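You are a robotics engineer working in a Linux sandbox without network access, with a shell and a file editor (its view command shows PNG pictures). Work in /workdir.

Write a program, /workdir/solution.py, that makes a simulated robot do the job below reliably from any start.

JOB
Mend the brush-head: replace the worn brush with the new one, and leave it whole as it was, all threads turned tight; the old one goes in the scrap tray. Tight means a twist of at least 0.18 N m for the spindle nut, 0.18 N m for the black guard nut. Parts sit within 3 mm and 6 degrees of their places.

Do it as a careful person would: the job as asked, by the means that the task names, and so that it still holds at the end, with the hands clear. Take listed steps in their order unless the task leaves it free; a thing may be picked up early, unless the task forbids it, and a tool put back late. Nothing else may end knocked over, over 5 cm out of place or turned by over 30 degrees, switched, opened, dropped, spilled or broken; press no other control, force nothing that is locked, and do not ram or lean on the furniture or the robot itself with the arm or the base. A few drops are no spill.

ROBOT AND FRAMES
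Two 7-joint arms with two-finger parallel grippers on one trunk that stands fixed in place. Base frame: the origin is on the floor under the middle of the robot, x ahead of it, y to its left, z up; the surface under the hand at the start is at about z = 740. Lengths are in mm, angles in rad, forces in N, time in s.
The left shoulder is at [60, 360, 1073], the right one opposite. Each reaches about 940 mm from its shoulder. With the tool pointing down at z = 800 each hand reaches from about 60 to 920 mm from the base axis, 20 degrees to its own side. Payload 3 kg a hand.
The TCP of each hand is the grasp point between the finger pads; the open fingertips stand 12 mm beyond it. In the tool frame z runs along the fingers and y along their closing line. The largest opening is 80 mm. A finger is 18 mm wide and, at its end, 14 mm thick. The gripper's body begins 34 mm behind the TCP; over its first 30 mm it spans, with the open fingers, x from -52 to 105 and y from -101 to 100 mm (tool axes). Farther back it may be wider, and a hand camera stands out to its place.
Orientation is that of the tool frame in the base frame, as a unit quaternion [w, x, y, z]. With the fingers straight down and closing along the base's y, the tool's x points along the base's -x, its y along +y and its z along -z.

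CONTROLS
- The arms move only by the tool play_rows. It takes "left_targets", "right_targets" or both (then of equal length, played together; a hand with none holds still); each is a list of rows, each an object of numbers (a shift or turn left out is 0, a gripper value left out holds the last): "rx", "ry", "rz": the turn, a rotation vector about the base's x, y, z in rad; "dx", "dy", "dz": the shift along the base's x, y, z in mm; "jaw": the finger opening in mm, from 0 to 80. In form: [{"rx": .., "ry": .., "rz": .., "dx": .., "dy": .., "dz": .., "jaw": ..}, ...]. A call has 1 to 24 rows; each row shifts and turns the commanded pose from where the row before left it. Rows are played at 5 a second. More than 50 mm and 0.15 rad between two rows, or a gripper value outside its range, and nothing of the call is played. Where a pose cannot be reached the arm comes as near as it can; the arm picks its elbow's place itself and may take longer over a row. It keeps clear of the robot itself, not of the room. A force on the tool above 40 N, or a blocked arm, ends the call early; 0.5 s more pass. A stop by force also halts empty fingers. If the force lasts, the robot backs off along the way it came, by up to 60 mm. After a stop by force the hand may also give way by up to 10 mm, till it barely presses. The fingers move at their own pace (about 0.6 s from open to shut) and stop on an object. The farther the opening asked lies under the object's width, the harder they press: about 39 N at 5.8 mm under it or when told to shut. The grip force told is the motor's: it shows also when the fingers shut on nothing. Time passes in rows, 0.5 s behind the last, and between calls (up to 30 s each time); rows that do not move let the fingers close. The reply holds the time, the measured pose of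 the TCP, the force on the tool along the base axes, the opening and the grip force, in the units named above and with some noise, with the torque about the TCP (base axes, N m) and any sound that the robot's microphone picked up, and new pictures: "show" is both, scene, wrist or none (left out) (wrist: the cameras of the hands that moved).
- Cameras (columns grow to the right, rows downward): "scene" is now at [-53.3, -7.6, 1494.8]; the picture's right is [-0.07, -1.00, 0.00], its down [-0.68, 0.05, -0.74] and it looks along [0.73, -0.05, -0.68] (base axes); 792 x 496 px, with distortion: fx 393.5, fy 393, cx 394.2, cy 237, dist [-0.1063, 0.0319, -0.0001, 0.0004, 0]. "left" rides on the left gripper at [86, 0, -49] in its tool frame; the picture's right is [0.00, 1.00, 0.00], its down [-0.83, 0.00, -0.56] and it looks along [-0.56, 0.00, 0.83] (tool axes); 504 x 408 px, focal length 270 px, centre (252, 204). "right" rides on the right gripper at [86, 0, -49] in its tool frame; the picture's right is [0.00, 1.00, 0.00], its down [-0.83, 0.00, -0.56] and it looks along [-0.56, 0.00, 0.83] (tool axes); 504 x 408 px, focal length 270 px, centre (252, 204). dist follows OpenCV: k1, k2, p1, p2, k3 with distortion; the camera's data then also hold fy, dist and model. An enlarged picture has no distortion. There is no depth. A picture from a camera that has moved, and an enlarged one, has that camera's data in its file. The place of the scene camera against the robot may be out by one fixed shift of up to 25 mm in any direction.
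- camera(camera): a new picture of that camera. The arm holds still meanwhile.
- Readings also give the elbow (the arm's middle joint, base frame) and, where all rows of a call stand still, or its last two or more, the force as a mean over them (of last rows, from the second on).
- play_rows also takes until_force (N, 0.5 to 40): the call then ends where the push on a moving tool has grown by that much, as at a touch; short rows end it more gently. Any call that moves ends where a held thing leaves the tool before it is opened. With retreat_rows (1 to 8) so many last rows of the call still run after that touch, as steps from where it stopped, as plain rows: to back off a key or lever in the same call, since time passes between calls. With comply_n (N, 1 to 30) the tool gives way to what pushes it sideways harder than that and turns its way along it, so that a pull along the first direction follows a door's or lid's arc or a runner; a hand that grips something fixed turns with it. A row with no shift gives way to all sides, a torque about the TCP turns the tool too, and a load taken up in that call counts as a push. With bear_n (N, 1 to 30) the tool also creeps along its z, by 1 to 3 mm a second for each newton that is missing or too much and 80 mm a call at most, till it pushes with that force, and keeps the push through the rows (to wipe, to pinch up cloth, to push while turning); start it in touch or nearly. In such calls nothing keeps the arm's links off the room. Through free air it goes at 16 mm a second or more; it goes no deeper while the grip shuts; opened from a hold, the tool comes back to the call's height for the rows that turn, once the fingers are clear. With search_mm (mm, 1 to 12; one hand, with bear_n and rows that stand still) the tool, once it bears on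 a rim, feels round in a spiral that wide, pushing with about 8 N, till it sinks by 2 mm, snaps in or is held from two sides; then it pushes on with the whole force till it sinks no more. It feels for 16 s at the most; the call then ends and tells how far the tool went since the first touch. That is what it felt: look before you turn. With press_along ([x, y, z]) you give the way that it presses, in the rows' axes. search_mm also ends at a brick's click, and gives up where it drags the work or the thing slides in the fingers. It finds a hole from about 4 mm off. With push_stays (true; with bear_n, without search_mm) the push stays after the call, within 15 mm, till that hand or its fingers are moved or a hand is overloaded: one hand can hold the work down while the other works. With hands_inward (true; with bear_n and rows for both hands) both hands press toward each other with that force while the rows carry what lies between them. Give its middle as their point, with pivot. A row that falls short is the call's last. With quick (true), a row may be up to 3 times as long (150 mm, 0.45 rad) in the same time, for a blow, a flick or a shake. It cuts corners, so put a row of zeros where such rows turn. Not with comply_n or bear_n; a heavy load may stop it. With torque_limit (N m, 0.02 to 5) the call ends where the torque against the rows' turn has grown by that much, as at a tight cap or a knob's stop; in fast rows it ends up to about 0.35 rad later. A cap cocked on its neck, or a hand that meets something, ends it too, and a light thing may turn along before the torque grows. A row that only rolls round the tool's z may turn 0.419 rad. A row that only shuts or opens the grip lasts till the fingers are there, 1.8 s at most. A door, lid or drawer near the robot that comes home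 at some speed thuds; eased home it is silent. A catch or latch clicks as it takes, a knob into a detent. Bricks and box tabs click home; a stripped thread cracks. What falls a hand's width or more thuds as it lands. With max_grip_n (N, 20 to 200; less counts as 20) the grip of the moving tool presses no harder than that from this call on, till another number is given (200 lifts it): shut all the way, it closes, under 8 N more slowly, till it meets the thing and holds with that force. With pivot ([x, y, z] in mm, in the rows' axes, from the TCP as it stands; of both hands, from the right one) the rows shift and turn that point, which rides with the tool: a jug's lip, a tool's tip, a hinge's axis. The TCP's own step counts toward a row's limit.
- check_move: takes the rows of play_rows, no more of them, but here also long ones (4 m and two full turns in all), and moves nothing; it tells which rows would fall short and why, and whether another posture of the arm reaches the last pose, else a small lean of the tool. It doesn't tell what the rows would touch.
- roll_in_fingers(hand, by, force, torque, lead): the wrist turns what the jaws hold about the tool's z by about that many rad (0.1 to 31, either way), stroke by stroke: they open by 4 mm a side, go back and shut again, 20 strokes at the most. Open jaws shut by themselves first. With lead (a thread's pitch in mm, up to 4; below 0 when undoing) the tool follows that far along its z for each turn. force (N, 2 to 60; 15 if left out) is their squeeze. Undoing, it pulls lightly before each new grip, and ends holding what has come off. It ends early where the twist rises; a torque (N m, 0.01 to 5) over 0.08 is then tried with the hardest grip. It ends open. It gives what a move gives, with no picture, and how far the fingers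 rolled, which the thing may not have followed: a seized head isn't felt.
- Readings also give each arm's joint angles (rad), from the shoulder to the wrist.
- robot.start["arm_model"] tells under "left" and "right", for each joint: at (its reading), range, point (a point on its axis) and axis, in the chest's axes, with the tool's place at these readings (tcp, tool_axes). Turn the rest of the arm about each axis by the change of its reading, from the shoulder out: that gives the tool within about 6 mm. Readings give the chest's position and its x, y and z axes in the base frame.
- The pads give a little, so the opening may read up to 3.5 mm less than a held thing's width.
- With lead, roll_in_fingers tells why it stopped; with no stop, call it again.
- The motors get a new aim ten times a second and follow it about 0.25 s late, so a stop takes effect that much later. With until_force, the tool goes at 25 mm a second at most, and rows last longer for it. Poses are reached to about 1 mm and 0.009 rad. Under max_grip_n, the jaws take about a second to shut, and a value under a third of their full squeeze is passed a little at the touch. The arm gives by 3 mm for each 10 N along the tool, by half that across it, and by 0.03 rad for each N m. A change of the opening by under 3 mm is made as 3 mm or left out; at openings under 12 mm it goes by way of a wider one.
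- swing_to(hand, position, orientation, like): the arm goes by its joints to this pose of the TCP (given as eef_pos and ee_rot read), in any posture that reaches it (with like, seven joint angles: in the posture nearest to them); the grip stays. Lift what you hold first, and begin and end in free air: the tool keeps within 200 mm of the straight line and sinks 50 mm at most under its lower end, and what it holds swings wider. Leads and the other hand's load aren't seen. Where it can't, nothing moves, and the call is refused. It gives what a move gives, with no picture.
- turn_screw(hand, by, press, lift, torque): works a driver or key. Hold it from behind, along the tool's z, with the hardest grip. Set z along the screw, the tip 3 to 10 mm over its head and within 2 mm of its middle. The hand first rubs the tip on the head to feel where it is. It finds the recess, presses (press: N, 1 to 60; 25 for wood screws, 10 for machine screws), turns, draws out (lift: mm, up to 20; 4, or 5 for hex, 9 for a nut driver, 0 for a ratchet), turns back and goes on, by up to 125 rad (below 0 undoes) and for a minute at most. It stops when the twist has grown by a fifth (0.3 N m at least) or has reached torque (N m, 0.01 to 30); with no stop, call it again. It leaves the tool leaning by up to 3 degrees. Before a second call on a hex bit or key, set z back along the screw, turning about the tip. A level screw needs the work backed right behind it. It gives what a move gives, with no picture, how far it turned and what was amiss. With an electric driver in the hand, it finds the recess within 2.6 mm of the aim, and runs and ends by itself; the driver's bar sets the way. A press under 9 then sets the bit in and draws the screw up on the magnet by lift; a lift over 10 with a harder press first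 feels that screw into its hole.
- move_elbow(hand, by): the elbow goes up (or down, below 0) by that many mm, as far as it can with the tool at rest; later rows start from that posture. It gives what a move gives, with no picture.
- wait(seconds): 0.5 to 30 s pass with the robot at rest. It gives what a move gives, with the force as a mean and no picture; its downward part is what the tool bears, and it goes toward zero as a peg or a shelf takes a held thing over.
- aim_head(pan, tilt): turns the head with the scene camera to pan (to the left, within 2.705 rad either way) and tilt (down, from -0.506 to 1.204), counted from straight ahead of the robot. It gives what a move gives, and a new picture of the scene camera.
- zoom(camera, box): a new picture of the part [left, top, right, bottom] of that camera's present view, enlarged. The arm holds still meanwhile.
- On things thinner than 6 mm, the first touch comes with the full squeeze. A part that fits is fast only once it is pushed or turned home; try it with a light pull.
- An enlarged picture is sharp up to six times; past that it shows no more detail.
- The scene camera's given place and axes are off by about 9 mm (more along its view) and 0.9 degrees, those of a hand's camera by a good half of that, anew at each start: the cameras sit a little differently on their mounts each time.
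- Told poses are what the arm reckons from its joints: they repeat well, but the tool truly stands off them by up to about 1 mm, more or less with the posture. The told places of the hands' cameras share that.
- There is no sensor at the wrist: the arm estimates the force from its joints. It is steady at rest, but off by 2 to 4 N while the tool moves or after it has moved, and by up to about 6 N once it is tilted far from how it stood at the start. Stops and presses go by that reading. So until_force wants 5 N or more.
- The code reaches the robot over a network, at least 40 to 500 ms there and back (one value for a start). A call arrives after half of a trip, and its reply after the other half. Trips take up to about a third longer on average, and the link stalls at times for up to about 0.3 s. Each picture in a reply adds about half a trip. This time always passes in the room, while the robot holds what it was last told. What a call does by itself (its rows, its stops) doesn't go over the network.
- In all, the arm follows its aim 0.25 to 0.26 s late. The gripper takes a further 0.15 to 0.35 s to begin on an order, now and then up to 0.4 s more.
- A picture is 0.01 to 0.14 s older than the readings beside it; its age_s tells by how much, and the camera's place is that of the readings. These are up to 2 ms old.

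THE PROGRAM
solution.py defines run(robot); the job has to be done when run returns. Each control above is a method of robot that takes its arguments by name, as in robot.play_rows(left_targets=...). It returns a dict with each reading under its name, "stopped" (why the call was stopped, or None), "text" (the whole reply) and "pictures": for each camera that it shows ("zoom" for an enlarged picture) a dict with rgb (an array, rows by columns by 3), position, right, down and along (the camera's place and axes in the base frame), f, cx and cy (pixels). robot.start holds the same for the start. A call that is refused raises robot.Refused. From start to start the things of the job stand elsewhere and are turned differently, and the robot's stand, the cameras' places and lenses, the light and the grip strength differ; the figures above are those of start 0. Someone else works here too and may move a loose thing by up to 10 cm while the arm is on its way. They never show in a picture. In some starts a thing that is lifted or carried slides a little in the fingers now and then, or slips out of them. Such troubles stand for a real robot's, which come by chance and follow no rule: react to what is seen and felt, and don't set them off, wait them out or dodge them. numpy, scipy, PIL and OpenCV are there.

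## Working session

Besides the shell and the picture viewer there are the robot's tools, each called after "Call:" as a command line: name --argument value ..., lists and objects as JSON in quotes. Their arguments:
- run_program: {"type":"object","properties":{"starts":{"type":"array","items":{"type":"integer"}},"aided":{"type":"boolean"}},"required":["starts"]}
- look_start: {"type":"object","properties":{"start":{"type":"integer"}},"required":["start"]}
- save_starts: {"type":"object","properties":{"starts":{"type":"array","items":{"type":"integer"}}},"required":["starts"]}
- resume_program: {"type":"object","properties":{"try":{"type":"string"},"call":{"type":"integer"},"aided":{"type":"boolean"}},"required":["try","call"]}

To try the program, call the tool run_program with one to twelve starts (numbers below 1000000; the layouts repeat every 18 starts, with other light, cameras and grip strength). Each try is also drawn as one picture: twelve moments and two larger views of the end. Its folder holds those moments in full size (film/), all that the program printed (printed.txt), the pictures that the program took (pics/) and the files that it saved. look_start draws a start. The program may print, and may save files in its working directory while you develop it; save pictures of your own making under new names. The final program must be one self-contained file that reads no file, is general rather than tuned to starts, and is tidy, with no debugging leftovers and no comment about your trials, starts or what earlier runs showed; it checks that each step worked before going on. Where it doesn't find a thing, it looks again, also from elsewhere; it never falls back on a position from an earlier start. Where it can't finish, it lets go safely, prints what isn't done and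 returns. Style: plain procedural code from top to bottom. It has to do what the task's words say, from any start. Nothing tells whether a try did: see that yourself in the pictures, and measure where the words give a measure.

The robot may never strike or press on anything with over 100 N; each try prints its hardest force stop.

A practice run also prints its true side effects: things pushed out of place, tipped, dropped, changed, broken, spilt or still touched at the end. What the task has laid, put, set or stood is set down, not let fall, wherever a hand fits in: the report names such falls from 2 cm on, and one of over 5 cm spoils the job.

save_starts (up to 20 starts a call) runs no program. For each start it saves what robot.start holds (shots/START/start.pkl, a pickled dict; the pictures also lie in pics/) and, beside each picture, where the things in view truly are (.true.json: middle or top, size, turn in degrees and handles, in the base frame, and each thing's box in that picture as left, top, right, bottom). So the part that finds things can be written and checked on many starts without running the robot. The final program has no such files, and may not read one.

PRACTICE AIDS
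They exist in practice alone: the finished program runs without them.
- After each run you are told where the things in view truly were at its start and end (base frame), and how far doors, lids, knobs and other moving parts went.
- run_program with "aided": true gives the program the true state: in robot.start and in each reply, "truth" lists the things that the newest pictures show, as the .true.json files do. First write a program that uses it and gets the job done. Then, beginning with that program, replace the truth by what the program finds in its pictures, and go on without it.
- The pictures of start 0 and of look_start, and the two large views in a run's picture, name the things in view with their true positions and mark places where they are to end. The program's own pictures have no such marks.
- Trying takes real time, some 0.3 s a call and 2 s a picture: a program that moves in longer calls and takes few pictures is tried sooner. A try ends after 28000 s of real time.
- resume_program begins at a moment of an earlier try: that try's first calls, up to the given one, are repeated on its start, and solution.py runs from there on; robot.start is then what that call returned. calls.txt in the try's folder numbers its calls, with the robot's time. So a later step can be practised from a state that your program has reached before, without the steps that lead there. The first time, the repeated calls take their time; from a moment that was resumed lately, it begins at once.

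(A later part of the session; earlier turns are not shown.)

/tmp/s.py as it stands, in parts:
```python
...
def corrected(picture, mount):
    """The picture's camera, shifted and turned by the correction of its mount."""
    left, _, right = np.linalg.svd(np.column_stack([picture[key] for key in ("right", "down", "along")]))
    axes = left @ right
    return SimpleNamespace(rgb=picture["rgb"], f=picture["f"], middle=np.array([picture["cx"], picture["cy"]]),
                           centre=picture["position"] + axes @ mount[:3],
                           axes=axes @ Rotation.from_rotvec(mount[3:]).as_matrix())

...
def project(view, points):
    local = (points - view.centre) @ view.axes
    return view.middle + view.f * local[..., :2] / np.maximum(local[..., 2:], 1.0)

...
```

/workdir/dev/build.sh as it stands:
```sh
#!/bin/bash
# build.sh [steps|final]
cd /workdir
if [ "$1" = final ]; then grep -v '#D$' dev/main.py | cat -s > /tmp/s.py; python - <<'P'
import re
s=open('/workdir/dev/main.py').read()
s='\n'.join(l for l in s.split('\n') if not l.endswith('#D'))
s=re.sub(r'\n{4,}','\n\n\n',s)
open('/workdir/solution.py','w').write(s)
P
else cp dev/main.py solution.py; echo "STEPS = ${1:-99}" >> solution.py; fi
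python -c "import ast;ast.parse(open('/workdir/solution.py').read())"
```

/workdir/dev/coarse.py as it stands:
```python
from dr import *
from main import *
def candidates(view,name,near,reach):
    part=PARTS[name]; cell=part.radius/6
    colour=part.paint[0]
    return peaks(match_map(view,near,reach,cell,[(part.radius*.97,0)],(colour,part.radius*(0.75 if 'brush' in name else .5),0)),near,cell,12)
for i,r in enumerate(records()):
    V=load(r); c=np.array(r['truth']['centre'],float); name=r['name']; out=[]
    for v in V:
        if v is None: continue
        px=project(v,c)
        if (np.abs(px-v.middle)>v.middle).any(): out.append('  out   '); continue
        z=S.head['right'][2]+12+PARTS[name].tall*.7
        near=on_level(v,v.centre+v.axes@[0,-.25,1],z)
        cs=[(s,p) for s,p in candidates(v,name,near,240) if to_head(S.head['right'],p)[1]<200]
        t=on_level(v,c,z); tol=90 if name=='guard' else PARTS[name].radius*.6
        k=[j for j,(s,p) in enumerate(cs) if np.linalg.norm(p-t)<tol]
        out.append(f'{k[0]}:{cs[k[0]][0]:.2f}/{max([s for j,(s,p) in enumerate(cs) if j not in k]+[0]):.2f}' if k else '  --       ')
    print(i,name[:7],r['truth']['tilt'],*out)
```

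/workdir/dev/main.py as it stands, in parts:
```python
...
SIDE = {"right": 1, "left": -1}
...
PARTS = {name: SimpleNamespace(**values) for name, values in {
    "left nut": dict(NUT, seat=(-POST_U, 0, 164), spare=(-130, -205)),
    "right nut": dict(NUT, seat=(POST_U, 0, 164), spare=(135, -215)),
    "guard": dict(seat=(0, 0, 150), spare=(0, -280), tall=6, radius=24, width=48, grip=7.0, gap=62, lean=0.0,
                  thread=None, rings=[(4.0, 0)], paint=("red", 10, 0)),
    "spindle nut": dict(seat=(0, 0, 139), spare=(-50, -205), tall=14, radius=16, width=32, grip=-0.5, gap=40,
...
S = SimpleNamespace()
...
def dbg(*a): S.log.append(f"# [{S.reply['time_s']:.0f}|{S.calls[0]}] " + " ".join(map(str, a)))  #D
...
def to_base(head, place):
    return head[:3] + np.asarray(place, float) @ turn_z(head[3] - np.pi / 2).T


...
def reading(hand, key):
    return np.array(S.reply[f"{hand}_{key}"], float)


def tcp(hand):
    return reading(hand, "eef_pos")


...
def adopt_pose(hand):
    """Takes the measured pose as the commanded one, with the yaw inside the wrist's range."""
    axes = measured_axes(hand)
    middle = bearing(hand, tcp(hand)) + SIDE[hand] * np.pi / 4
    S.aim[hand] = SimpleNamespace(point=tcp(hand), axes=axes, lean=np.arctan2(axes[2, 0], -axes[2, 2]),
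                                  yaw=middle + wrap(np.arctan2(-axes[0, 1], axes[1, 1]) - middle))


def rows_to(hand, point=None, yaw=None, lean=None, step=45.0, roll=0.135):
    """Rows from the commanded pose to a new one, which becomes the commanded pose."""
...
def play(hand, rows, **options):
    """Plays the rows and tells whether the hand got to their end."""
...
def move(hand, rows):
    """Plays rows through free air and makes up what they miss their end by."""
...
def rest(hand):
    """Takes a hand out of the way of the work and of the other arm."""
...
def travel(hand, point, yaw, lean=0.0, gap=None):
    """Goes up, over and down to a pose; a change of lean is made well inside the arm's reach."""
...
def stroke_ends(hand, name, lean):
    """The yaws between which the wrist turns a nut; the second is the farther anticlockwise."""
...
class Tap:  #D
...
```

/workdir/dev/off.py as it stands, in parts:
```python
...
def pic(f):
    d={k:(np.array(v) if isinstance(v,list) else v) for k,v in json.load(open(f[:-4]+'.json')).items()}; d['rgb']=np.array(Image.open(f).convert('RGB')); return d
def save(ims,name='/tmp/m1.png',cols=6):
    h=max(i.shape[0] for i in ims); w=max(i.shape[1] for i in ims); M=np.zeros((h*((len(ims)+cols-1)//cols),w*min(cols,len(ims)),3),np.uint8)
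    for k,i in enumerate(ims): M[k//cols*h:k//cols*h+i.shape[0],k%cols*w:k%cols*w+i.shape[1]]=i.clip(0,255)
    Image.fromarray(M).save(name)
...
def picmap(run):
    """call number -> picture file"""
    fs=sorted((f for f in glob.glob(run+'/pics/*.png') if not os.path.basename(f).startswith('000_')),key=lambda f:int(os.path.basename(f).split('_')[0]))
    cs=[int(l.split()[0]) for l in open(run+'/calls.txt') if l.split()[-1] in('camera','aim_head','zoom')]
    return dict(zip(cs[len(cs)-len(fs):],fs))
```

```bash
cd /workdir
cat runs/016_*/log.txt | grep "] seated" | sed 's/T\[.*//' | awk '{$1="";$2="";$3="";print}' | sort | python3 -c "
import sys,re,collections,numpy as np
d=collections.defaultdict(list)
for l in sys.stdin:
    m=re.match(r'\s*([a-z ]+) ([\d.-]+) \[(.*)\]',l); d[m[1]].append([float(m[2])]+[float(x) for x in m[3].split()])
for k,v in d.items():
    v=np.array(v); print(k,v[:,0].min(),v[:,0].max(),np.hypot(v[:,1],v[:,2]).round(1))
"; grep -B6 "held up" runs/017_start127/log.txt | sed 's/F=.*q=/q=/' | cut -c1-260 | head -16; echo; grep -B1 -A1 RESYNC runs/017_start12[02]/log.txt -h | sed 's/F=.*q=/q=/' | cut -c1-190 | head -40
```

```text
flange 0.5 0.55 [1.  0.9 1.2 0.6 1.3 0.6 1.1 0.6]
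green brush 0.36 0.41 [0.8 0.5 0.2 0.3 0.3 0.6 0.5 0.5]
guard 0.45 0.66 [77.8 79.5 78.6 77.  78.9 78.  78.  78.4]
left nut 0.54 0.61 [0.9 0.5 0.4 0.6 0.7 0.3 1.  1.5]
new brush 0.22 0.26 [0.9 0.6 0.5 0.5 0.6 0.6 0.5 0.3]
right nut 0.43 0.61 [1.4 0.5 1.3 0.8 0.4 0.6 0.9 1.9]
spacer 0.39 0.49 [0.4 0.1 0.7 0.2 0.6 0.6 0.6 0.6]
spindle nut 0.4 0.48 [0.9 2.9 3.9 1.3 1.1 1.1 1.2 0.3]
[659.7|376] r n=20 {'until_force': 10} at [ -0.11   0.49 176.66] e=[0.45 0.23 0.16] yaw=194 lean=45 eR=[-0. -5. -1.] q=[-2.19 -0.85  2.67  1.64  0.6  -0.02 -3.23]  
[661.1|377] r n=4  at [  0.25  -0.11 210.46] e=[-0.05 -0.27  0.46] yaw=194 lean=45 eR=[-0. -5.  1.] q=[-2.15 -0.8   2.62  1.66  0.58  0.04 -3.21]  
[663.9|378] r n=9  at [229.44 -99.45 210.96] e=[0.39 0.68 0.96] yaw=194 lean=45 eR=[ 2. -5.  2.] q=[-2.8  -0.46  2.8   2.1  -0.93 -0.32 -2.27]  
[666.2|379] r n=18  at [229.99 -99.7  210.26] e=[  -7.24 -153.66  -49.74] yaw=14 lean=0 eR=[  836.   206. -3021.] q=[-2.79 -0.67  2.81  1.41 -2.67 -0.57 -0.43]  
# [666|379] RESYNC [  -7.24 -153.66  -49.74]
[667.0|380] r n=24  at [227.18 -99.   211.26] e=[  -7.24 -150.76  -48.74] yaw=14 lean=0 eR=[-813. -176. 2963.] q=[-2.78 -0.67  2.85  1.39 -2.8  -0.57 -0.23]  
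# [667|380] SETBACK the right hand was held up: out of reach

[47.9|36] l n=5  at [-79.56   0.   211.15] e=[-0.32  1.52  1.15] yaw=12 lean=0 eR=[-2.  2. -4.] q=[-0.03  0.48  0.38  1.76 -0.21  0.94  0.63]  
# [48|36] RESYNC [-0.32  1.52  1.15]
[49.5|37] l n=1  at [-76.54  -0.22 208.85] e=[ 0.08 -1.48 -1.15] yaw=12 lean=0 eR=[-2.  2.  6.] q=[-0.02  0.49  0.37  1.75 -0.21  0.94  0.64]  
--
[142.1|82] l n=11  at [-75.91  -0.34 212.25] e=[ 0.09 -2.11  2.25] yaw=-78 lean=0 eR=[-4. -5.  9.] q=[-0.09  0.49  0.45  1.75 -0.25  0.94 -0.9 ]  
# [142|82] RESYNC [ 0.09 -2.11  2.25]
[142.9|83] l n=1  at [-78.87   0.17 210.65] e=[-0.01  0.89  0.65] yaw=-78 lean=0 eR=[ 5.  6. -7.] q=[-0.09  0.5   0.44  1.75 -0.26  0.96 -0.91]  
--
[155.7|92] l n=5  at [-102.9   -58.96  215.75] e=[-0.59  1.57  0.75] yaw=-120 lean=0 eR=[ 4.  0. -8.] q=[-0.32  0.35  0.67  2.02 -0.28  0.87 -1.6 ]  
# [156|92] RESYNC [-0.59  1.57  0.75]
[156.5|93] l n=1  at [-100.39  -58.67  214.75] e=[ 0.21 -0.83 -0.25] yaw=-120 lean=0 eR=[-3.  1. -1.] q=[-0.32  0.35  0.67  2.01 -0.28  0.87 -1.59]  
--
[255.4|142] l n=11  at [ 77.95  -0.16 213.05] e=[-0.16  0.02  3.05] yaw=-78 lean=0 eR=[-2.  1. 11.] q=[ 0.27  0.78  0.32  1.25 -0.24  1.15 -0.76]  
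# [255|142] RESYNC [-0.16  0.02  3.05]
[256.2|143] l n=1  at [ 78.34  -0.24 210.55] e=[-0.16 -0.38  0.55] yaw=-78 lean=0 eR=[-3. -0. -5.] q=[ 0.27  0.78  0.32  1.26 -0.24  1.14 -0.77]  
--
[328.7|184] l n=7  at [   0.82 -108.39  260.05] e=[ 1.74 -0.48  0.05] yaw=12 lean=0 eR=[ 2.  0. -8.] q=[ 0.34  0.27  0.18  1.9  -0.06  0.97  0.74]  
# [329|184] RESYNC [ 1.74 -0.48  0.05]
[329.5|185] l n=1  at [   0.26 -110.12  259.65] e=[-0.06 -0.28 -0.35] yaw=12 lean=0 eR=[ 2.  0. -0.] q=[ 0.34  0.27  0.18  1.91 -0.06  0.97  0.75]  
--
[467.1|266] l n=5  at [   6.16 -114.05  216.65] e=[-0.64 -0.71  1.65] yaw=-50 lean=0 eR=[ -1.  -2. -12.] q=[ 0.55  0.32 -0.04  1.95  0.01  0.87 -0.38]  
# [467|266] RESYNC [-0.64 -0.71  1.65]
[467.9|267] l n=1  at [   4.99 -112.28  214.45] e=[ 0.86  0.79 -0.55] yaw=-50 lean=0 eR=[-1. -2.  7.] q=[ 0.55  0.33 -0.04  1.95  0.02  0.86 -0.36]  
--
[496.9|288] l n=5  at [-24.51 -91.6  213.45] e=[ 0.84  0.59 -1.55] yaw=-128 lean=0 eR=[ 4. -0.  4.] q=[ 0.48  0.32 -0.02  1.96  0.    0.87 -1.78]  
# [497|288] RESYNC [ 0.84  0.59 -1.55]
[497.7|289] l n=1  at [-23.4  -92.65 215.95] e=[ 0.04 -0.71  0.95] yaw=-128 lean=0 eR=[-4.  0.  7.] q=[ 0.47  0.32 -0.02  1.96  0.01  0.86 -1.78]  
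--
[547.5|316] l n=20  at [-427.23 -172.07  360.05] e=[-0.5  1.5 -1.3] yaw=0 lean=0 eR=[-10.   4.   8.] q=[ 0.33 -0.53 -0.54  2.45 -0.28  1.18 -0.04]  
# [548|316] RESYNC [-0.5  1.5 -1.3]
[548.3|317] l n=1  at [-425.18 -171.07  361.75] e=[ 0.9 -0.3  0.4] yaw=0 lean=0 eR=[ 6.  4. -4.] q=[ 0.33 -0.53 -0.53  2.45 -0.29  1.18 -0.03]  
--
[553.0|319] r n=4  at [ 100.83 -114.93   73.39] e=[1.59 0.74 0.7 ] yaw=82 lean=0 eR=[-4.  2. -3.] q=[ 0.33  0.66  0.22  1.84 -0.21  0.67 -0.75]  
# [553|319] RESYNC [1.59 0.74 0.7 ]
[553.8|320] r n=1  at [ 101.09 -116.62   73.09] e=[-0.01  0.14  0.4 ] yaw=82 lean=0 eR=[-3.  0. -3.] q=[ 0.33  0.65  0.22  1.85 -0.21  0.67 -0.75]  
--
[768.1|434] r n=18  at [ 84.55 -55.86 260.89] e=[ 0.43 -1.97  0.89] yaw=12 lean=0 eR=[ 4.  4. -1.] q=[ 0.17  0.59  0.46  1.47 -0.27  1.15  0.47]  
# [768|434] RESYNC [ 0.43 -1.97  0.89]
[768.9|435] r n=1  at [ 82.55 -55.65 259.89] e=[ 0.23  0.03 -0.11] yaw=12 lean=0 eR=[ 5. -6. -1.] q=[ 0.17  0.58  0.46  1.48 -0.27  1.13  0.48]  
--
```

```bash
cd /workdir; grep -n "=====\|SETBACK\|DROP" runs/017_start124/log.txt | cut -c1-150 | tail -14; n=$(grep -n "===== worn" runs/017_start124/log.txt | cut -d: -f1); sed -n "$n,+26p" runs/017_start124/log.txt | sed 's/q=\[[^]]*\]//' | cut -c1-250
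```

```text
364:# [528|296] DROP spindle nut 2 False [-20.7  -81.18  19.01] tilt 180.0 yaw -171.0 easy
365:# [528|296] ===== flange
381:# [545|308] DROP flange 1 False [  42.94 -103.93   17.01] tilt 0.0 yaw -1.0 easy
396:# [562|319] DROP flange 1 False [  45.25 -116.76   17.01] tilt 180.0 yaw 128.0 HARD
407:# [570|328] ===== green brush
426:# [593|342] DROP green brush 2 True [   8.35 -101.2    27.01] tilt 178.0 yaw -102.0 HARD
435:# [599|350] ===== spacer
450:# [621|362] DROP spacer 3 True [ 64.24 -86.12  25.01] tilt 90.0 yaw 24.0 HARD
459:# [627|370] ===== worn brush
469:# [640|377] SETBACK the worn brush slipped out of the fingers
810:# [1138|612] SETBACK the worn brush could not be picked up
1162:# [1648|852] SETBACK the worn brush could not be picked up
1163:# [1648|852] ===== new brush
1178:# [1672|863] DROP new brush 2 False [-38.45 120.17  25.87] tilt 180.0 yaw -41.0 HARD
# [627|370] ===== worn brush
[629.7|371] r n=9  at [ -0.66   0.02 211.11] e=[0.09 0.65 1.11] yaw=174 lean=45 eR=[5. 0. 6.] F=[ 0.   1.8 -2.1] Tz=-0.17 w=79.9 g=0.0   
[629.7|372] picture 69 {'camera': 'right'}
# [630|372] refresh right [-0.16  0.02  0.   -0.05] [0.1 0.1 0.2]
[631.0|373] r n=1  at [ -0.57   0.29 211.01] e=[0.19 0.55 1.01] yaw=174 lean=45 eR=[3. 0. 6.] F=[ 0.   1.7 -2.1] Tz=-0.17 w=44.0 g=0.1   
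[632.6|374] r n=5  at [ -0.66  -0.72 103.41] e=[-0.65  0.73 -0.09] yaw=174 lean=45 eR=[-3.  3. -1.] F=[ 1.3  2.1 -0.4] Tz=-0.05 w=44.0 g=0.0   
[635.2|375] r n=10 {'until_force': 6} at [-0.38 -0.59 78.41] e=[-0.55  0.43 -0.09] yaw=174 lean=45 eR=[-3.  3. -1.] F=[0.5 0.2 0.3] Tz=0.06 w=44.0 g=0.1   
[636.9|376] r n=1 {'max_grip_n': 40} at [-0.39 -0.49 78.51] e=[-0.45  0.43  0.01] yaw=174 lean=45 eR=[-3.  3. -1.] F=[0.4 0.1 0.5] Tz=0.1 w=29.2 g=34.5   
# [637|376] gripped worn brush 29.2 [-0.45  0.43  0.01] T[706. -28. 800.]y-95t0
[639.9|377] r n=20 {'until_force': 10} at [ -0.43  -0.1  143.01] e=[ -0.05   0.43 -33.49] yaw=174 lean=45 eR=[-3.  3. -1.] F=[ 0.2  1.4 -1.2] Tz=-0.2 w=19.2 g=0.0  stopped in row 14 (right hand): the held thing left the tool; the commanded pose is no
# [640|377] SETBACK the worn brush slipped out of the fingers
[641.1|378] r n=3  at [ -0.51  -0.3  209.21] e=[-0.2   0.1  -0.79] yaw=174 lean=45 eR=[-3.  0.  0.] F=[  2.2   1.  -18. ] Tz=0.06 w=7.3 g=35.2   
# [641|378] fetch right worn brush 17.6 174.0
[643.4|379] r n=1  at [ -0.52  -0.21 209.31] e=[-0.1   0.1  -0.69] yaw=174 lean=45 eR=[-2.  3.  2.] F=[ 0.8  1.  -1.2] Tz=0.07 w=68.6 g=0.0   
[644.2|380] r n=1  at [ -0.99  -0.46 192.71] e=[-0.3  0.6 -0.3] yaw=174 lean=45 eR=[0. 2. 3.] F=[0.8 2.7 0.4] Tz=-0.12 w=68.6 g=0.0   
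[644.2|381] picture 70 {'camera': 'right'}
# [644|381] pick worn brush 0.18 [28.75 13.13  0.  ] [-16.43  27.16 138.51] 0.0 T[702. -27. 806.]y-97t6 [733.75 -14.27 878.5 ]
[649.9|382] r n=24  at [ 465.74 -208.36  358.71] e=[ 0.1  0.2 -1.3] yaw=0 lean=0 eR=[ 4. -4.  0.] F=[-0.6 -0.1 -1.8] Tz=0.02 w=68.6 g=0.1   
[653.4|383] l n=11  at [ -29.39 -201.03  270.27] e=[-1.09 -0.5   0.27] yaw=-6 lean=0 eR=[  8.  -0. -12.] F=[ 0.2 -1.5  0.2] Tz=-0.12 w=79.9 g=0.0   
[653.4|384] picture 71 {'camera': 'left'}
# [653|384] survey worn brush [(0.2, array([ 9.98, 38.34, 28.  ])), (0.19, array([ 8.09, 25.15, 40.  ]))] T[702. -27. 806.]y-97t6
[657.8|385] l n=12  at [-466.01 -305.47  360.27] e=[ 0.  -1.6  0.4] yaw=0 lean=0 eR=[  2.  -4. -14.] F=[ 0.  -0.4  0.3] Tz=0.1 w=79.9 g=0.1   
[661.6|386] r n=10  at [  29.88 -199.84  269.11] e=[ 0.17  0.1  -0.89] yaw=-6 lean=0 eR=[0. 0. 1.] F=[ 0.4  1.4 -0.4] Tz=-0.02 w=79.9 g=0.1   
[661.6|387] picture 72 {'camera': 'right'}
# [662|387] survey worn brush [(0.2, array([34.05, 63.94, 28.  ])), (0.21, array([-5.77, 38.66, 40.  ]))] T[702. -27. 806.]y-97t6
[665.3|388] r n=12  at [129.82  30.5  269.81] e=[ 0.52  0.12 -0.19] yaw=174 lean=0 eR=[ 2. -2. -1.] F=[1.4 1.8 0.2] Tz=-0.03 w=79.9 g=0.0   
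[665.3|389] picture 73 {'camera': 'right'}
```

```bash
cd /workdir; cat > dev/joints.py <<'E'
import sys,re,glob,numpy as np
for f in sorted(sum([glob.glob(f'/workdir/runs/{a}_*/log.txt') for a in sys.argv[1:]],[])):
    step='';prev={};out=[];mx={'l':0,'r':0};j5={'l':0,'r':0}
    for l in open(f):
        if '=====' in l: step=l.split('=====')[1].strip()
        m=re.match(r'\[([\d.]+)\|\d+\] (\w) .*at \[(.*?)\].*yaw=(\S+) lean=(\S+).*q=\[(.*?)\]',l)
        if not m: continue
        h=m[2]; q=np.array(m[6].split(),float); mx[h]=max(mx[h],abs(q[2])); j5[h]=max(j5[h],abs(q[4]))
        cur=(np.array(m[3].split(),float).round().astype(int).tolist(),m[4],m[5],q.round(1).tolist())
        if h in prev and abs(q[2])>1.3 and abs(prev[h][3][2])<=1.3: out.append(f'   {step} {h} {prev[h]} -> {cur}')
        prev[h]=cur
    print(f.split('/')[-2],'j3',mx,'j5',j5); 
    if out: print('\n'.join(out[:2]))
E
python dev/joints.py 016 017
```

```text
016_start100 j3 {'l': np.float64(1.08), 'r': np.float64(1.24)} j5 {'l': np.float64(2.01), 'r': np.float64(1.96)}
016_start101 j3 {'l': np.float64(0.9), 'r': np.float64(0.6)} j5 {'l': np.float64(1.27), 'r': np.float64(1.19)}
016_start102 j3 {'l': np.float64(1.18), 'r': np.float64(0.62)} j5 {'l': np.float64(1.45), 'r': np.float64(1.49)}
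016_start103 j3 {'l': np.float64(2.26), 'r': np.float64(0.92)} j5 {'l': np.float64(1.99), 'r': np.float64(1.78)}
   put_on left nut l ([-129, -205, 15], '7', '0', [1.1, 0.6, -0.6, 2.4, 0.9, 0.4, -0.1]) -> ([-77, 1, 212], '7', '0', [2.7, -0.8, -2.2, 1.6, -0.7, 1.1, 0.8])
016_start104 j3 {'l': np.float64(2.23), 'r': np.float64(2.68)} j5 {'l': np.float64(1.45), 'r': np.float64(1.92)}
   take_off right nut r ([78, 0, 211], '202', '0', [-0.6, 0.8, 1.2, 1.8, -0.8, 1.1, -2.6]) -> ([135, -215, 210], '87', '0', [-1.7, 0.4, 2.1, 2.6, -0.4, 0.8, -0.7])
   scrap worn brush r ([-1, 1, 193], '177', '45', [-0.4, 0.7, 1.0, 2.0, -1.8, 0.8, -1.3]) -> ([30, -200, 270], '-3', '0', [-1.4, 0.2, 2.1, 2.4, -0.2, 0.9, 0.9])
016_start105 j3 {'l': np.float64(2.46), 'r': np.float64(1.26)} j5 {'l': np.float64(2.3), 'r': np.float64(2.03)}
   put_on left nut l ([-78, -1, 209], '50', '0', [1.1, 0.9, -1.0, 1.5, 0.8, 1.2, 0.8]) -> ([-406, -311, 361], '0', '0', [2.1, 0.6, -2.5, 2.4, 0.4, 1.2, -0.6])
016_start106 j3 {'l': np.float64(0.88), 'r': np.float64(2.52)} j5 {'l': np.float64(2.03), 'r': np.float64(2.23)}
   take_off right nut r ([79, 0, 210], '202', '0', [-0.4, 0.9, 1.1, 1.6, -0.8, 1.2, -2.7]) -> ([134, -215, 210], '84', '0', [-1.3, 0.2, 1.8, 2.4, -0.2, 0.7, -0.8])
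016_start107 j3 {'l': np.float64(0.96), 'r': np.float64(2.6)} j5 {'l': np.float64(1.47), 'r': np.float64(1.47)}
   take_off right nut r ([78, 0, 211], '201', '0', [-0.6, 0.7, 1.2, 1.9, -0.8, 1.1, -2.7]) -> ([135, -215, 209], '82', '0', [-1.8, 0.3, 2.2, 2.6, -0.4, 0.7, -0.7])
   take_off guard r ([1, -143, 209], '83', '0', [-0.5, 0.4, 1.2, 2.2, -0.5, 0.9, -0.5]) -> ([1, -143, 259], '83', '0', [-0.7, 0.3, 1.3, 2.1, -0.4, 1.0, -0.6])
016_start108 j3 {'l': np.float64(0.98), 'r': np.float64(2.71)} j5 {'l': np.float64(2.21), 'r': np.float64(1.46)}
   take_off right nut r ([77, 0, 210], '202', '0', [-0.5, 0.8, 1.1, 1.8, -0.8, 1.1, -2.7]) -> ([137, -216, 210], '87', '0', [-1.7, 0.3, 2.1, 2.6, -0.4, 0.7, -0.8])
   put_on spacer r ([445, -187, 359], '0', '0', [-1.4, -0.8, 0.9, 2.4, 0.6, 1.3, -0.8]) -> ([101, -118, 210], '167', '45', [-1.1, -0.7, 1.8, 2.6, 0.2, -0.0, -2.3])
016_start109 j3 {'l': np.float64(0.96), 'r': np.float64(0.81)} j5 {'l': np.float64(1.98), 'r': np.float64(1.75)}
016_start110 j3 {'l': np.float64(2.2), 'r': np.float64(2.67)} j5 {'l': np.float64(2.17), 'r': np.float64(2.2)}
   take_off right nut r ([78, 0, 210], '207', '0', [-0.6, 0.9, 1.3, 1.8, -1.0, 1.2, -2.6]) -> ([135, -215, 210], '91', '0', [-1.4, 0.4, 2.0, 2.6, -0.6, 0.8, -0.6])
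   take_off guard r ([135, -216, 14], '92', '-0', [-0.2, 0.6, 0.6, 2.5, -1.1, 0.4, -0.2]) -> ([478, -185, 359], '0', '0', [-2.4, 0.7, 2.3, 2.4, -0.6, 1.3, 0.2])
016_start111 j3 {'l': np.float64(1.01), 'r': np.float64(0.93)} j5 {'l': np.float64(2.09), 'r': np.float64(1.79)}
017_start119 j3 {'l': np.float64(0.94), 'r': np.float64(0.9)} j5 {'l': np.float64(2.02), 'r': np.float64(1.78)}
017_start120 j3 {'l': np.float64(1.23), 'r': np.float64(1.0)} j5 {'l': np.float64(2.09), 'r': np.float64(1.98)}
017_start121 j3 {'l': np.float64(0.94), 'r': np.float64(0.62)} j5 {'l': np.float64(1.42), 'r': np.float64(1.32)}
017_start122 j3 {'l': np.float64(1.08), 'r': np.float64(1.8)} j5 {'l': np.float64(1.96), 'r': np.float64(2.34)}
   guard r ([0, 0, 211], '87', '0', [-0.3, 0.8, 1.0, 1.7, -0.7, 1.1, -0.6]) -> ([0, -280, 210], '87', '0', [-1.0, 0.4, 1.8, 2.5, -0.5, 0.8, -0.3])
   guard r ([13, -69, 216], '132', '0', [-0.6, 0.8, 1.2, 1.9, -0.8, 1.1, -1.3]) -> ([-11, -66, 215], '207', '0', [-0.5, 1.0, 1.4, 1.8, -1.0, 1.2, -2.5])
017_start123 j3 {'l': np.float64(1.75), 'r': np.float64(2.67)} j5 {'l': np.float64(2.02), 'r': np.float64(1.33)}
   guard l ([0, 0, 210], '-97', '0', [-0.1, 0.9, 0.8, 1.4, -0.6, 1.2, -0.9]) -> ([-1, -280, 209], '-97', '0', [-1.1, 0.2, 1.8, 2.4, -0.2, 0.7, -0.8])
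   spacer r ([526, -198, 360], '0', '0', [-0.8, -0.5, 0.5, 2.4, 0.2, 1.2, -0.5]) -> ([70, -158, 215], '-27', '0', [-1.6, -0.5, 2.1, 2.0, 0.5, 0.9, 0.7])
017_start124 j3 {'l': np.float64(2.52), 'r': np.float64(2.43)} j5 {'l': np.float64(2.37), 'r': np.float64(1.97)}
   guard r ([0, 0, 210], '84', '0', [-0.1, 0.9, 0.9, 1.4, -0.7, 1.2, -0.6]) -> ([0, -280, 209], '84', '0', [-0.6, 0.4, 1.4, 2.3, -0.5, 0.8, -0.3])
   guard r ([6, -147, 215], '136', '0', [-0.5, 0.7, 1.2, 1.9, -0.8, 1.1, -1.3]) -> ([-18, -146, 215], '211', '0', [-0.4, 0.9, 1.3, 1.8, -1.0, 1.2, -2.5])
017_start125 j3 {'l': np.float64(0.92), 'r': np.float64(2.24)} j5 {'l': np.float64(2.11), 'r': np.float64(2.2)}
   right nut r ([99, -83, 31], '3', '-12', [-0.2, 0.6, 0.5, 2.2, -1.2, 0.4, 1.3]) -> ([135, -216, 211], '83', '-12', [-1.6, 0.6, 1.9, 2.7, -0.7, 0.7, -0.5])
   right nut r ([134, -216, 19], '82', '-12', [-0.4, 0.6, 0.5, 2.6, -1.2, 0.1, -0.2]) -> ([136, -215, 210], '83', '0', [-1.5, 0.5, 2.0, 2.6, -0.6, 0.8, -0.5])
017_start126 j3 {'l': np.float64(0.87), 'r': np.float64(1.89)} j5 {'l': np.float64(1.41), 'r': np.float64(1.51)}
   right nut r ([77, 0, 210], '87', '0', [-0.5, 0.7, 1.0, 1.8, -0.7, 1.1, -0.7]) -> ([134, -216, 210], '87', '0', [-1.4, 0.5, 1.9, 2.6, -0.6, 0.8, -0.6])
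   right nut r ([93, 11, 215], '123', '0', [-0.6, 0.9, 1.2, 1.8, -0.9, 1.2, -1.3]) -> ([69, 18, 215], '198', '0', [-0.6, 1.0, 1.3, 1.7, -1.0, 1.3, -2.5])
017_start127 j3 {'l': np.float64(1.17), 'r': np.float64(2.85)} j5 {'l': np.float64(1.53), 'r': np.float64(2.8)}
   green brush r ([25, -97, 215], '129', '0', [-0.4, 1.0, 1.2, 1.5, -1.0, 1.3, -1.3]) -> ([3, -86, 214], '204', '0', [-0.3, 1.1, 1.3, 1.4, -1.1, 1.4, -2.6])
   spacer r ([3, -86, 214], '204', '0', [-0.3, 1.1, 1.3, 1.4, -1.1, 1.4, -2.6]) -> ([391, -418, 360], '0', '0', [-2.3, 0.8, 2.2, 2.4, -0.7, 1.4, 0.3])
017_start128 j3 {'l': np.float64(1.68), 'r': np.float64(2.6)} j5 {'l': np.float64(2.21), 'r': np.float64(1.52)}
   right nut r ([78, 0, 210], '91', '0', [-0.4, 0.7, 1.0, 1.8, -0.7, 1.1, -0.7]) -> ([135, -215, 210], '91', '0', [-1.4, 0.5, 1.9, 2.6, -0.6, 0.8, -0.6])
   spindle nut l ([-1, 1, 210], '-88', '0', [-0.2, 0.7, 1.0, 1.7, -0.7, 1.1, -0.6]) -> ([-51, -205, 210], '-88', '0', [-1.0, 0.3, 1.7, 2.4, -0.5, 0.8, -0.5])
017_start129 j3 {'l': np.float64(0.26), 'r': np.float64(0.21)} j5 {'l': np.float64(0.11), 'r': np.float64(0.1)}
017_start130 j3 {'l': np.float64(0.65), 'r': np.float64(1.97)} j5 {'l': np.float64(1.85), 'r': np.float64(2.39)}
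   right nut r ([77, 0, 210], '80', '0', [-0.6, 0.7, 1.0, 1.8, -0.6, 1.0, -0.7]) -> ([135, -216, 209], '80', '0', [-1.6, 0.4, 2.0, 2.6, -0.6, 0.8, -0.6])
   right nut r ([78, 0, 210], '80', '0', [-0.6, 0.7, 1.0, 1.8, -0.6, 1.0, -0.7]) -> ([134, -215, 209], '80', '0', [-1.6, 0.4, 2.0, 2.6, -0.6, 0.8, -0.6])
```

```bash
cd /workdir
cat > dev/exp2.py <<'E'

def run(robot):
    S.calls, S.truth, S.log = [0], [], []
    S.robot, S.reply = Tap(robot), robot.start
    S.aim, S.head, S.mount = {}, {}, {hand: np.zeros(6) for hand in SIDE}
    S.seated, S.loose, S.direction = set(PARTS) - {"new brush"}, {}, {}
    S.held = S.grasp = S.tray = None
    for hand in SIDE: adopt_pose(hand)
    for hand in SIDE: rest(hand)
    S.head={h:np.array([652.,-61,740,-.12]) for h in SIDE}; h='right'
    def show(t): dbg(t,tcp(h)-S.aim[h].point,reading(h,'joint angles'),reading(h,'elbow'),S.reply['stopped'],[l for l in S.reply['text'].splitlines() if not l.startswith(('left', 'right', 'chest', 'head pan', 'time_s', 'stop', 'truth'))])
    try:
      for k in range(3):
        p=to_base(S.head[h],(78,0,230)); a,b=stroke_ends(h,'right nut',0.0)
        travel(h,p,a,0.0)
        for i in range(4):
            play(h,rows_to(h,yaw=a,roll=.41)); play(h,rows_to(h,yaw=b,roll=.41))
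        show('before')
        if k==1: move(h,rows_to(h,yaw=1.5,roll=.4)); show('rolled')
        if k<2:
            S.reply=robot.move_elbow(hand=h,by=150); show('elbow')
        travel(h,to_base(S.head[h],(135,-215,230)),1.5,0.0); show('there')
      S.reply=robot.move_elbow(hand=h,by=150); show('elbow')
      S.reply=robot.swing_to(hand=h,position=[450,-470,1100],orientation=[0,0,1,0],like=list(robot.start['right_joint angles'])); adopt_pose(h); show('swing')
      travel(h,p,0.0,0.0); show('end')
    except (Setback,robot.Refused) as e: dbg(e)
    open("log.txt", "w").write("\n".join(S.log))
E
cat dev/main.py dev/exp2.py > solution.py
```

```text
(no output)
```

Call:
run_program --starts '[107]' --aided true

```text
start 107: the program ran to its end; ended at 99 s after 38 calls; force stops 0; side effects: none; picture: runs/019_start107/film.png
truly, at the start (base frame, mm): new brush middle [731.0, 111.0, 766.0], turned 128.0 degrees; green brush middle [651.0, -61.0, 840.0], turned -97.0 degrees; steel flange middle [651.0, -61.0, 859.0], turned -97.0 degrees; brush guard middle [651.0, -61.0, 891.0], turned -97.0 degrees; black guard nut middle [662.0, 16.0, 897.0], turned -97.0 degrees; black guard nut middle [641.0, -138.0, 897.0], turned -97.0 degrees; worn brush middle [651.0, -61.0, 800.0], turned -97.0 degrees; scrap tray top [690.0, -348.0, 756.0], turned -97.0 degrees; scrap tray middle [690.0, -348.0, 764.0], turned -97.0 degrees; brush-head leaflet middle [947.0, 144.0, 873.0], turned -98.0 degrees; polisher gearbox middle [651.0, -61.0, 826.0], turned -97.0 degrees; polisher kit board middle [656.0, -62.0, 751.0], turned -97.0 degrees
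truly, at the end (base frame, mm): new brush middle [731.0, 111.0, 766.0], turned 128.0 degrees; green brush middle [651.0, -61.0, 840.0], turned -97.0 degrees; steel flange middle [651.0, -61.0, 859.0], turned -97.0 degrees; brush guard middle [651.0, -61.0, 891.0], turned -97.0 degrees; black guard nut middle [662.0, 16.0, 897.0], turned -97.0 degrees; black guard nut middle [641.0, -138.0, 897.0], turned -97.0 degrees; worn brush middle [651.0, -61.0, 800.0], turned -97.0 degrees; scrap tray top [690.0, -348.0, 756.0], turned -97.0 degrees; polisher gearbox middle [651.0, -61.0, 826.0], turned -97.0 degrees; polisher kit board middle [656.0, -62.0, 751.0], turned -97.0 degrees; scrap tray middle [690.0, -348.0, 764.0], turned -97.0 degrees; brush-head leaflet middle [947.0, 144.0, 873.0], turned -98.0 degrees
```

```bash
cd /workdir; dev/build.sh final; sed 's/eR=.*q=/q=/' runs/019_start107/log.txt | cut -c1-260
```

```text
[1.6|1] r n=5  at [ 449.9 -469.7 1099.5] e=[-0.1  0.3 -0.5] yaw=0 lean=0 q=[-0.09 -0.47 -0.17  2.46 -0.08  1.14 -0.21]  
[5.0|2] l n=10  at [ 450.3  469.3 1099.3] e=[ 0.3 -0.7 -0.7] yaw=0 lean=0 q=[-0.06 -0.47 -0.19  2.46 -0.09  1.14 -0.19]  
[7.8|3] r n=9  at [ 78.02  -0.46 230.4 ] e=[-0.46  0.04  0.4 ] yaw=-69 lean=0 q=[ 0.16  0.34  0.22  1.89 -0.09  0.92  1.63]  
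[8.6|4] r n=1  at [ 78.3   -0.33 230.6 ] e=[-0.36 -0.26  0.6 ] yaw=-69 lean=0 q=[ 0.16  0.34  0.22  1.89 -0.09  0.92  1.63]  
[11.7|5] r n=12  at [ 78.54   0.2  231.  ] e=[ 0.14 -0.56  1.  ] yaw=201 lean=0 q=[-0.45  0.51  0.91  1.87 -0.47  1.   -2.84]  
[14.7|6] r n=12  at [ 78.13   0.26 231.3 ] e=[ 0.24 -0.16  1.3 ] yaw=-69 lean=0 q=[ 0.18  0.33  0.2   1.9  -0.08  0.92  1.63]  
[17.8|7] r n=12  at [ 78.53   0.3  230.1 ] e=[ 0.24 -0.56  0.1 ] yaw=201 lean=0 q=[-0.46  0.51  0.92  1.88 -0.48  0.99 -2.85]  
[20.8|8] r n=12  at [ 78.94   0.25 230.5 ] e=[ 0.14 -0.96  0.5 ] yaw=-69 lean=0 q=[ 0.21  0.33  0.16  1.9  -0.07  0.92  1.62]  
[23.9|9] r n=12  at [ 78.77  -0.07 230.  ] e=[-0.16 -0.76  0.  ] yaw=201 lean=0 q=[-0.45  0.5   0.9   1.88 -0.47  0.99 -2.85]  
[26.9|10] r n=12  at [ 78.68  -0.08 230.2 ] e=[-0.16 -0.66  0.2 ] yaw=-69 lean=0 q=[ 0.18  0.34  0.19  1.89 -0.08  0.92  1.63]  
[30.0|11] r n=12  at [ 78.38  -0.12 230.2 ] e=[-0.16 -0.36  0.2 ] yaw=201 lean=0 q=[-0.43  0.49  0.89  1.88 -0.45  0.99 -2.86]  
# [30|11] before [-0.16 -0.36  0.2 ] [-0.43  0.49  0.89  1.88 -0.45  0.99 -2.86] [ 264.1 -384.  1327.1] None []
# [31|11] elbow [-0.26 -0.06  0.6 ] [-0.1   0.37  0.5   1.89 -0.21  0.94 -3.  ] [ 244.8 -338.  1340.9] None []
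[33.9|12] r n=9  at [ 135.66 -215.41  230.6 ] e=[-0.48 -0.61  0.6 ] yaw=86 lean=0 q=[-0.27 -0.36  0.77  2.64  0.35  0.8  -1.27]  
# [34|12] there [-0.48 -0.61  0.6 ] [-0.27 -0.36  0.77  2.64  0.35  0.8  -1.27] [  21.  -289.9 1389. ] None []
[36.7|13] r n=11  at [ 78.22   0.37 230.1 ] e=[ 0.34 -0.26  0.1 ] yaw=-69 lean=0 q=[-0.02  0.36  0.41  1.89 -0.17  0.93  1.69]  
[37.5|14] r n=1  at [ 78.13   0.26 230.  ] e=[ 0.24 -0.16  0.  ] yaw=-69 lean=0 q=[-0.02  0.36  0.42  1.89 -0.17  0.93  1.68]  
[40.6|15] r n=12  at [ 77.51  -0.42 230.8 ] e=[-0.36  0.54  0.8 ] yaw=201 lean=0 q=[-0.63  0.69  1.17  1.85 -0.72  1.1  -2.7 ]  
[43.6|16] r n=12  at [ 78.25   0.07 230.7 ] e=[ 0.04 -0.26  0.7 ] yaw=-69 lean=0 q=[ 0.01  0.35  0.38  1.89 -0.17  0.93  1.69]  
[46.7|17] r n=12  at [ 77.81  -0.39 231.  ] e=[-0.36  0.24  1.  ] yaw=201 lean=0 q=[-0.63  0.68  1.16  1.85 -0.7   1.09 -2.71]  
[49.7|18] r n=12  at [ 78.04   0.14 230.2 ] e=[ 0.14 -0.06  0.2 ] yaw=-69 lean=0 q=[-0.01  0.36  0.41  1.89 -0.17  0.93  1.69]  
[52.9|19] r n=12  at [ 78.31   0.48 230.7 ] e=[ 0.44 -0.36  0.7 ] yaw=201 lean=0 q=[-0.63  0.68  1.16  1.85 -0.71  1.09 -2.7 ]  
[56.0|20] r n=12  at [ 78.62   0.41 230.3 ] e=[ 0.34 -0.66  0.3 ] yaw=-69 lean=0 q=[ 0.01  0.35  0.38  1.89 -0.16  0.93  1.68]  
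[59.0|21] r n=12  at [ 77.55   0.08 230.3 ] e=[0.14 0.44 0.3 ] yaw=201 lean=0 q=[-0.63  0.68  1.16  1.85 -0.71  1.09 -2.71]  
# [59|21] before [0.14 0.44 0.3 ] [-0.63  0.68  1.16  1.85 -0.71  1.09 -2.71] [ 285.9 -430.  1299.1] None []
[60.9|22] r n=6  at [ 78.53   0.3  230.4 ] e=[ 0.24 -0.56  0.4 ] yaw=86 lean=0 q=[-0.38  0.47  0.83  1.88 -0.41  0.98 -0.87]  
# [61|22] rolled [ 0.24 -0.56  0.4 ] [-0.38  0.47  0.83  1.88 -0.41  0.98 -0.87] [ 261.  -375.1 1329.8] None []
# [63|22] elbow [ 0.04 -0.06  0.7 ] [ 0.31  0.33  0.06  1.89 -0.02  0.92 -1.13] [ 229.8 -301.  1345.1] None []
[64.4|23] r n=5  at [ 135.9  -214.88  229.8 ] e=[ 0.02 -0.91 -0.2 ] yaw=86 lean=0 q=[ 0.36 -0.27  0.13  2.65  0.05  0.75 -1.06]  
# [64|23] there [ 0.02 -0.91 -0.2 ] [ 0.36 -0.27  0.13  2.65  0.05  0.75 -1.06] [  52.1 -352.1 1399.1] None []
[67.3|24] r n=11  at [ 77.61  -0.41 230.4 ] e=[-0.36  0.44  0.4 ] yaw=-69 lean=0 q=[ 0.56  0.34 -0.22  1.9   0.09  0.92  1.52]  
[68.2|25] r n=1  at [ 77.88  -0.18 230.6 ] e=[-0.16  0.14  0.6 ] yaw=-69 lean=0 q=[ 0.56  0.34 -0.21  1.9   0.09  0.92  1.51]  
[71.2|26] r n=12  at [ 77.94  -0.67 230.5 ] e=[-0.66  0.14  0.5 ] yaw=201 lean=0 q=[-0.03  0.36  0.43  1.9  -0.19  0.92 -3.02]  
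[74.3|27] r n=12  at [ 78.8   -0.27 230.4 ] e=[-0.36 -0.76  0.4 ] yaw=-69 lean=0 q=[ 0.55  0.34 -0.2   1.89  0.08  0.92  1.53]  
[77.4|28] r n=12  at [ 78.39  -0.22 230.3 ] e=[-0.26 -0.36  0.3 ] yaw=201 lean=0 q=[-0.01  0.35  0.4   1.89 -0.17  0.93 -3.04]  
[80.4|29] r n=12  at [ 78.5   0.5 230.2] e=[ 0.44 -0.56  0.2 ] yaw=-69 lean=0 q=[ 0.53  0.34 -0.18  1.89  0.08  0.92  1.52]  
[83.5|30] r n=12  at [ 78.45   0.09 230.3 ] e=[ 0.04 -0.46  0.3 ] yaw=201 lean=0 q=[-0.03  0.36  0.42  1.89 -0.18  0.93 -3.03]  
[86.5|31] r n=12  at [ 78.22   0.37 230.4 ] e=[ 0.34 -0.26  0.4 ] yaw=-69 lean=0 q=[ 0.56  0.34 -0.21  1.9   0.08  0.92  1.52]  
[89.6|32] r n=12  at [ 78.6   -0.29 230.7 ] e=[-0.36 -0.56  0.7 ] yaw=201 lean=0 q=[-0.01  0.35  0.4   1.9  -0.17  0.92 -3.04]  
# [90|32] before [-0.36 -0.56  0.7 ] [-0.01  0.35  0.4   1.9  -0.17  0.92 -3.04] [ 240. -329. 1343.] None []
[92.0|33] r n=9  at [ 135.48 -215.53  230.2 ] e=[-0.58 -0.41  0.2 ] yaw=86 lean=0 q=[-0.14 -0.32  0.64  2.64  0.27  0.78 -1.22]  
# [92|33] there [-0.58 -0.41  0.2 ] [-0.14 -0.32  0.64  2.64  0.27  0.78 -1.22] [  29.  -306.  1394.3] None []
# [93|33] elbow [-0.58 -0.81  0.1 ] [ 0.17 -0.28  0.33  2.65  0.12  0.76 -1.11] [  44.8 -335.9 1398. ] None []
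# [96|33] swing [0. 0. 0.] [-0.3  -0.46  0.02  2.46  0.01  1.14 -0.28] [  -2.  -338.9 1393.1] None []
[98.7|34] r n=9  at [ 78.41  -0.42 231.  ] e=[-0.46 -0.36  1.  ] yaw=0 lean=0 q=[ 0.03  0.35  0.36  1.89 -0.16  0.93  0.46]  
# [99|34] end [-0.46 -0.36  1.  ] [ 0.03  0.35  0.36  1.89 -0.16  0.93  0.46] [ 239.1 -325.3 1344.1] None []
```

```bash
cd /workdir; grep "pair\|rough" runs/017_start129/log.txt | head -5; grep -h "] pair" runs/01[67]_*/log.txt | awk '{print substr($4,1,4)}' | tr '\n' ' '; echo; grep -h "] pick" runs/016_*/log.txt | sed 's/ \[[^|]*$//' | python3 -c "
import sys,re,collections
d=collections.defaultdict(list)
for l in sys.stdin:
    m=re.search(r'pick ([a-z ]+) ([\d.-]+)',l); d[m[1]].append(float(m[2]))
for k,v in d.items(): print(k,sorted(v))"; cd dev; python - <<'E'
from off import *
pm=picmap('/workdir/runs/017_start129'); fs=[f for f in pm.values() if 'scene' not in f][:3]
save([pic(f)['rgb'] for f in fs],cols=3)
E
```

```text
# [4|3] rough [688.18  66.87 840.  ] T[721.  73. 840.]y-77t0
# [7|5] pair 0.21411902 [719.84  66.09 915.04] 17.02776082198765
# [8|7] pair 0.2567547 [719.77  68.81 908.97] 14.276497353103444
# [10|9] pair 0.15850781 [720.72  68.07 908.85] 14.29129624366882
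# [10|10] rough [687.12  66.23 840.  ] T[721.  73. 840.]y-77t0
0.50 0.54 0.51 0.53 0.55 0.50 0.59 0.60 0.56 0.50 0.57 0.51 0.50 0.48 0.56 0.54 0.54 0.46 0.49 0.52 0.44 0.56 0.21 0.25 0.15 0.20 0.27 0.17 0.20 0.23 0.17 0.18 0.26 0.15 0.19 0.21 0.18 0.22 0.21 0.19 0.20 0.24 0.17 0.18 0.19 0.16 0.19 0.19 0.20 0.22 0.21 0.16 0.20 0.23 0.17 0.20 0.24 0.17 0.18 0.24 0.18 0.20 0.24 0.15 0.20 0.24 0.17 0.19 0.25 0.18 0.59 
new brush [0.06, 0.06, 0.11, 0.46, 0.46, 0.48, 0.48, 0.48, 0.49, 0.5, 0.5, 0.5, 0.5, 0.51, 0.53, 0.53, 0.54]
spacer [0.08, 0.2, 0.73, 0.73, 0.74, 0.74, 0.74, 0.75, 0.76, 0.76, 0.77, 0.77]
green brush [0.46, 0.47, 0.47, 0.47, 0.51, 0.51, 0.51, 0.52]
flange [0.09, 0.09, 0.15, 0.51, 0.52, 0.59, 0.6, 0.6, 0.6, 0.6, 0.62, 0.62, 0.63, 0.64]
spindle nut [0.1, 0.56, 0.57, 0.57, 0.58, 0.58, 0.59, 0.59, 0.59, 0.59]
guard [0.19, 0.24, 0.41, 0.41, 0.43, 0.43, 0.44, 0.45, 0.45, 0.46, 0.54]
right nut [0.11, 0.58, 0.59, 0.59, 0.59, 0.59, 0.59, 0.59, 0.61, 0.61, 0.61, 0.63, 0.63]
left nut [0.57, 0.59, 0.59, 0.6, 0.61, 0.61, 0.61, 0.62, 0.62, 0.63]
worn brush [0.11, 0.11, 0.11, 0.19, 0.19, 0.19]
```

View /tmp/m1.png

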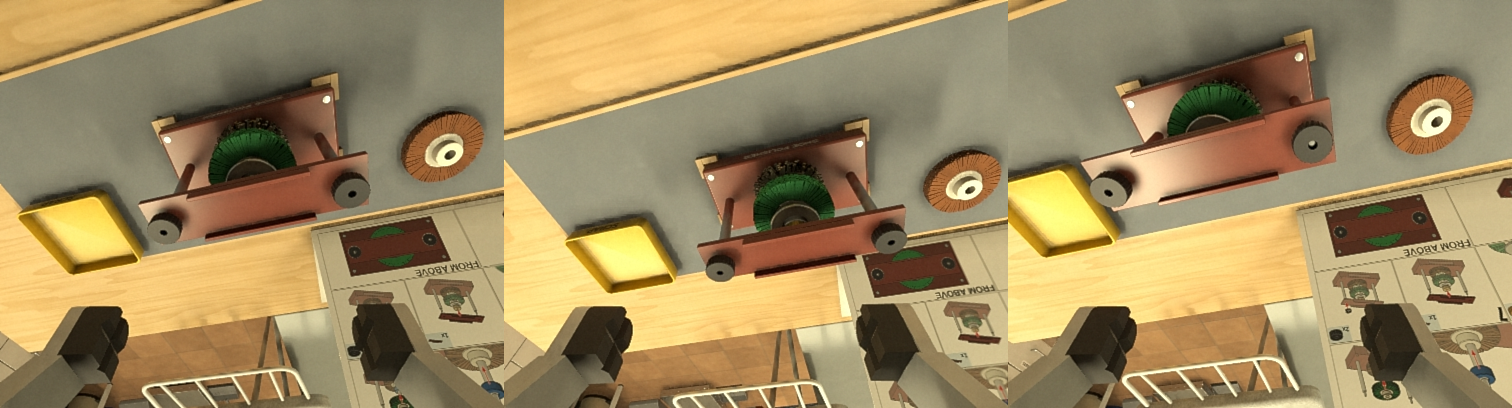

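```bash
cd /workdir/dev; cat > wb.py <<'E'
from off import *
import re
def lr(v,pts):
    px=m.project(v,np.array(pts,float)); ok=(np.abs(px-[252,140])<[248,136]).all(1); px=px[ok].round().astype(int)
    if len(px)<3: return np.full(2,np.nan)
    c=np.log(v.rgb[px[:,1],px[:,0]]+5.); return np.median(c[:,[0,2]]-c[:,[1]],0)
ring=lambda c,r:[np.array(c)+[r*np.cos(a),r*np.sin(a),0] for a in np.arange(0,6.28,.2)]
R=[]
for run in sorted(glob.glob('/workdir/runs/01[567]_*')):
    log=open(run+'/log.txt').read(); pm=picmap(run)
    for hand in('left','right'):
        c=re.search(r'\|(\d+)\] CAL '+hand+r' \[.*?\] \[(.*?)\] (\S+) \[(.*?)\]',log)
        if c: head=np.array(c[2].split(),float); head[3]=np.radians(float(c[3])); mount=np.array(c[4].split(),float)/[1,1,1,1e3,1e3,1e3]; f=[pm[k] for k in sorted(pm) if k<=int(c[1]) and hand in pm[k]][-6]
        elif hand=='left': head=np.array([721,71,740,.24]); mount=np.zeros(6); f=pm[7]
        else: continue
        v=m.corrected(pic(f),mount); B=lambda p:m.to_base(head,p)
        mat=lr(v,B([(u,w,12) for u in range(-300,301,10) for w in(-120,-100,-80)]))
        R.append(np.r_[mat,lr(v,B(ring((78,0,164),8.5)+ring((-78,0,164),8.5)))-mat,lr(v,B([(u,w,150) for u in range(-50,51,10) for w in(-10,0,10)]))-mat,lr(v,B([(u,w,0) for u in range(-300,301,10) for w in(-180,-170,-160)]))-mat])
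        if '129' in run: print('129',R[-1])
R=np.array(R); print('mat | nut-mat | guard-mat | table-mat'); print(np.nanmean(R,0),np.nanstd(R,0),np.nanmin(R,0),np.nanmax(R,0),sep='\n'); print('raw nut std',np.nanstd(R[:,2:4]+R[:,:2],0))
E
python wb.py 2>&1 | grep -v -i warn
```

```text
Traceback (most recent call last):
  File "/workdir/dev/wb.py", line 13, in <module>
    if c: head=np.array(c[2].split(),float); head[3]=np.radians(float(c[3])); mount=np.array(c[4].split(),float)/[1,1,1,1e3,1e3,1e3]; f=[pm[k] for k in sorted(pm) if k<=int(c[1]) and hand in pm[k]][-6]
                                                                                                                                        ~~~~~~~~~~~~~~~~~~~~~~~~~~~~~~~~~~~~~~~~~~~~~~~~~~~~~~~~~~~~~^^^^
IndexError: list index out of range
```

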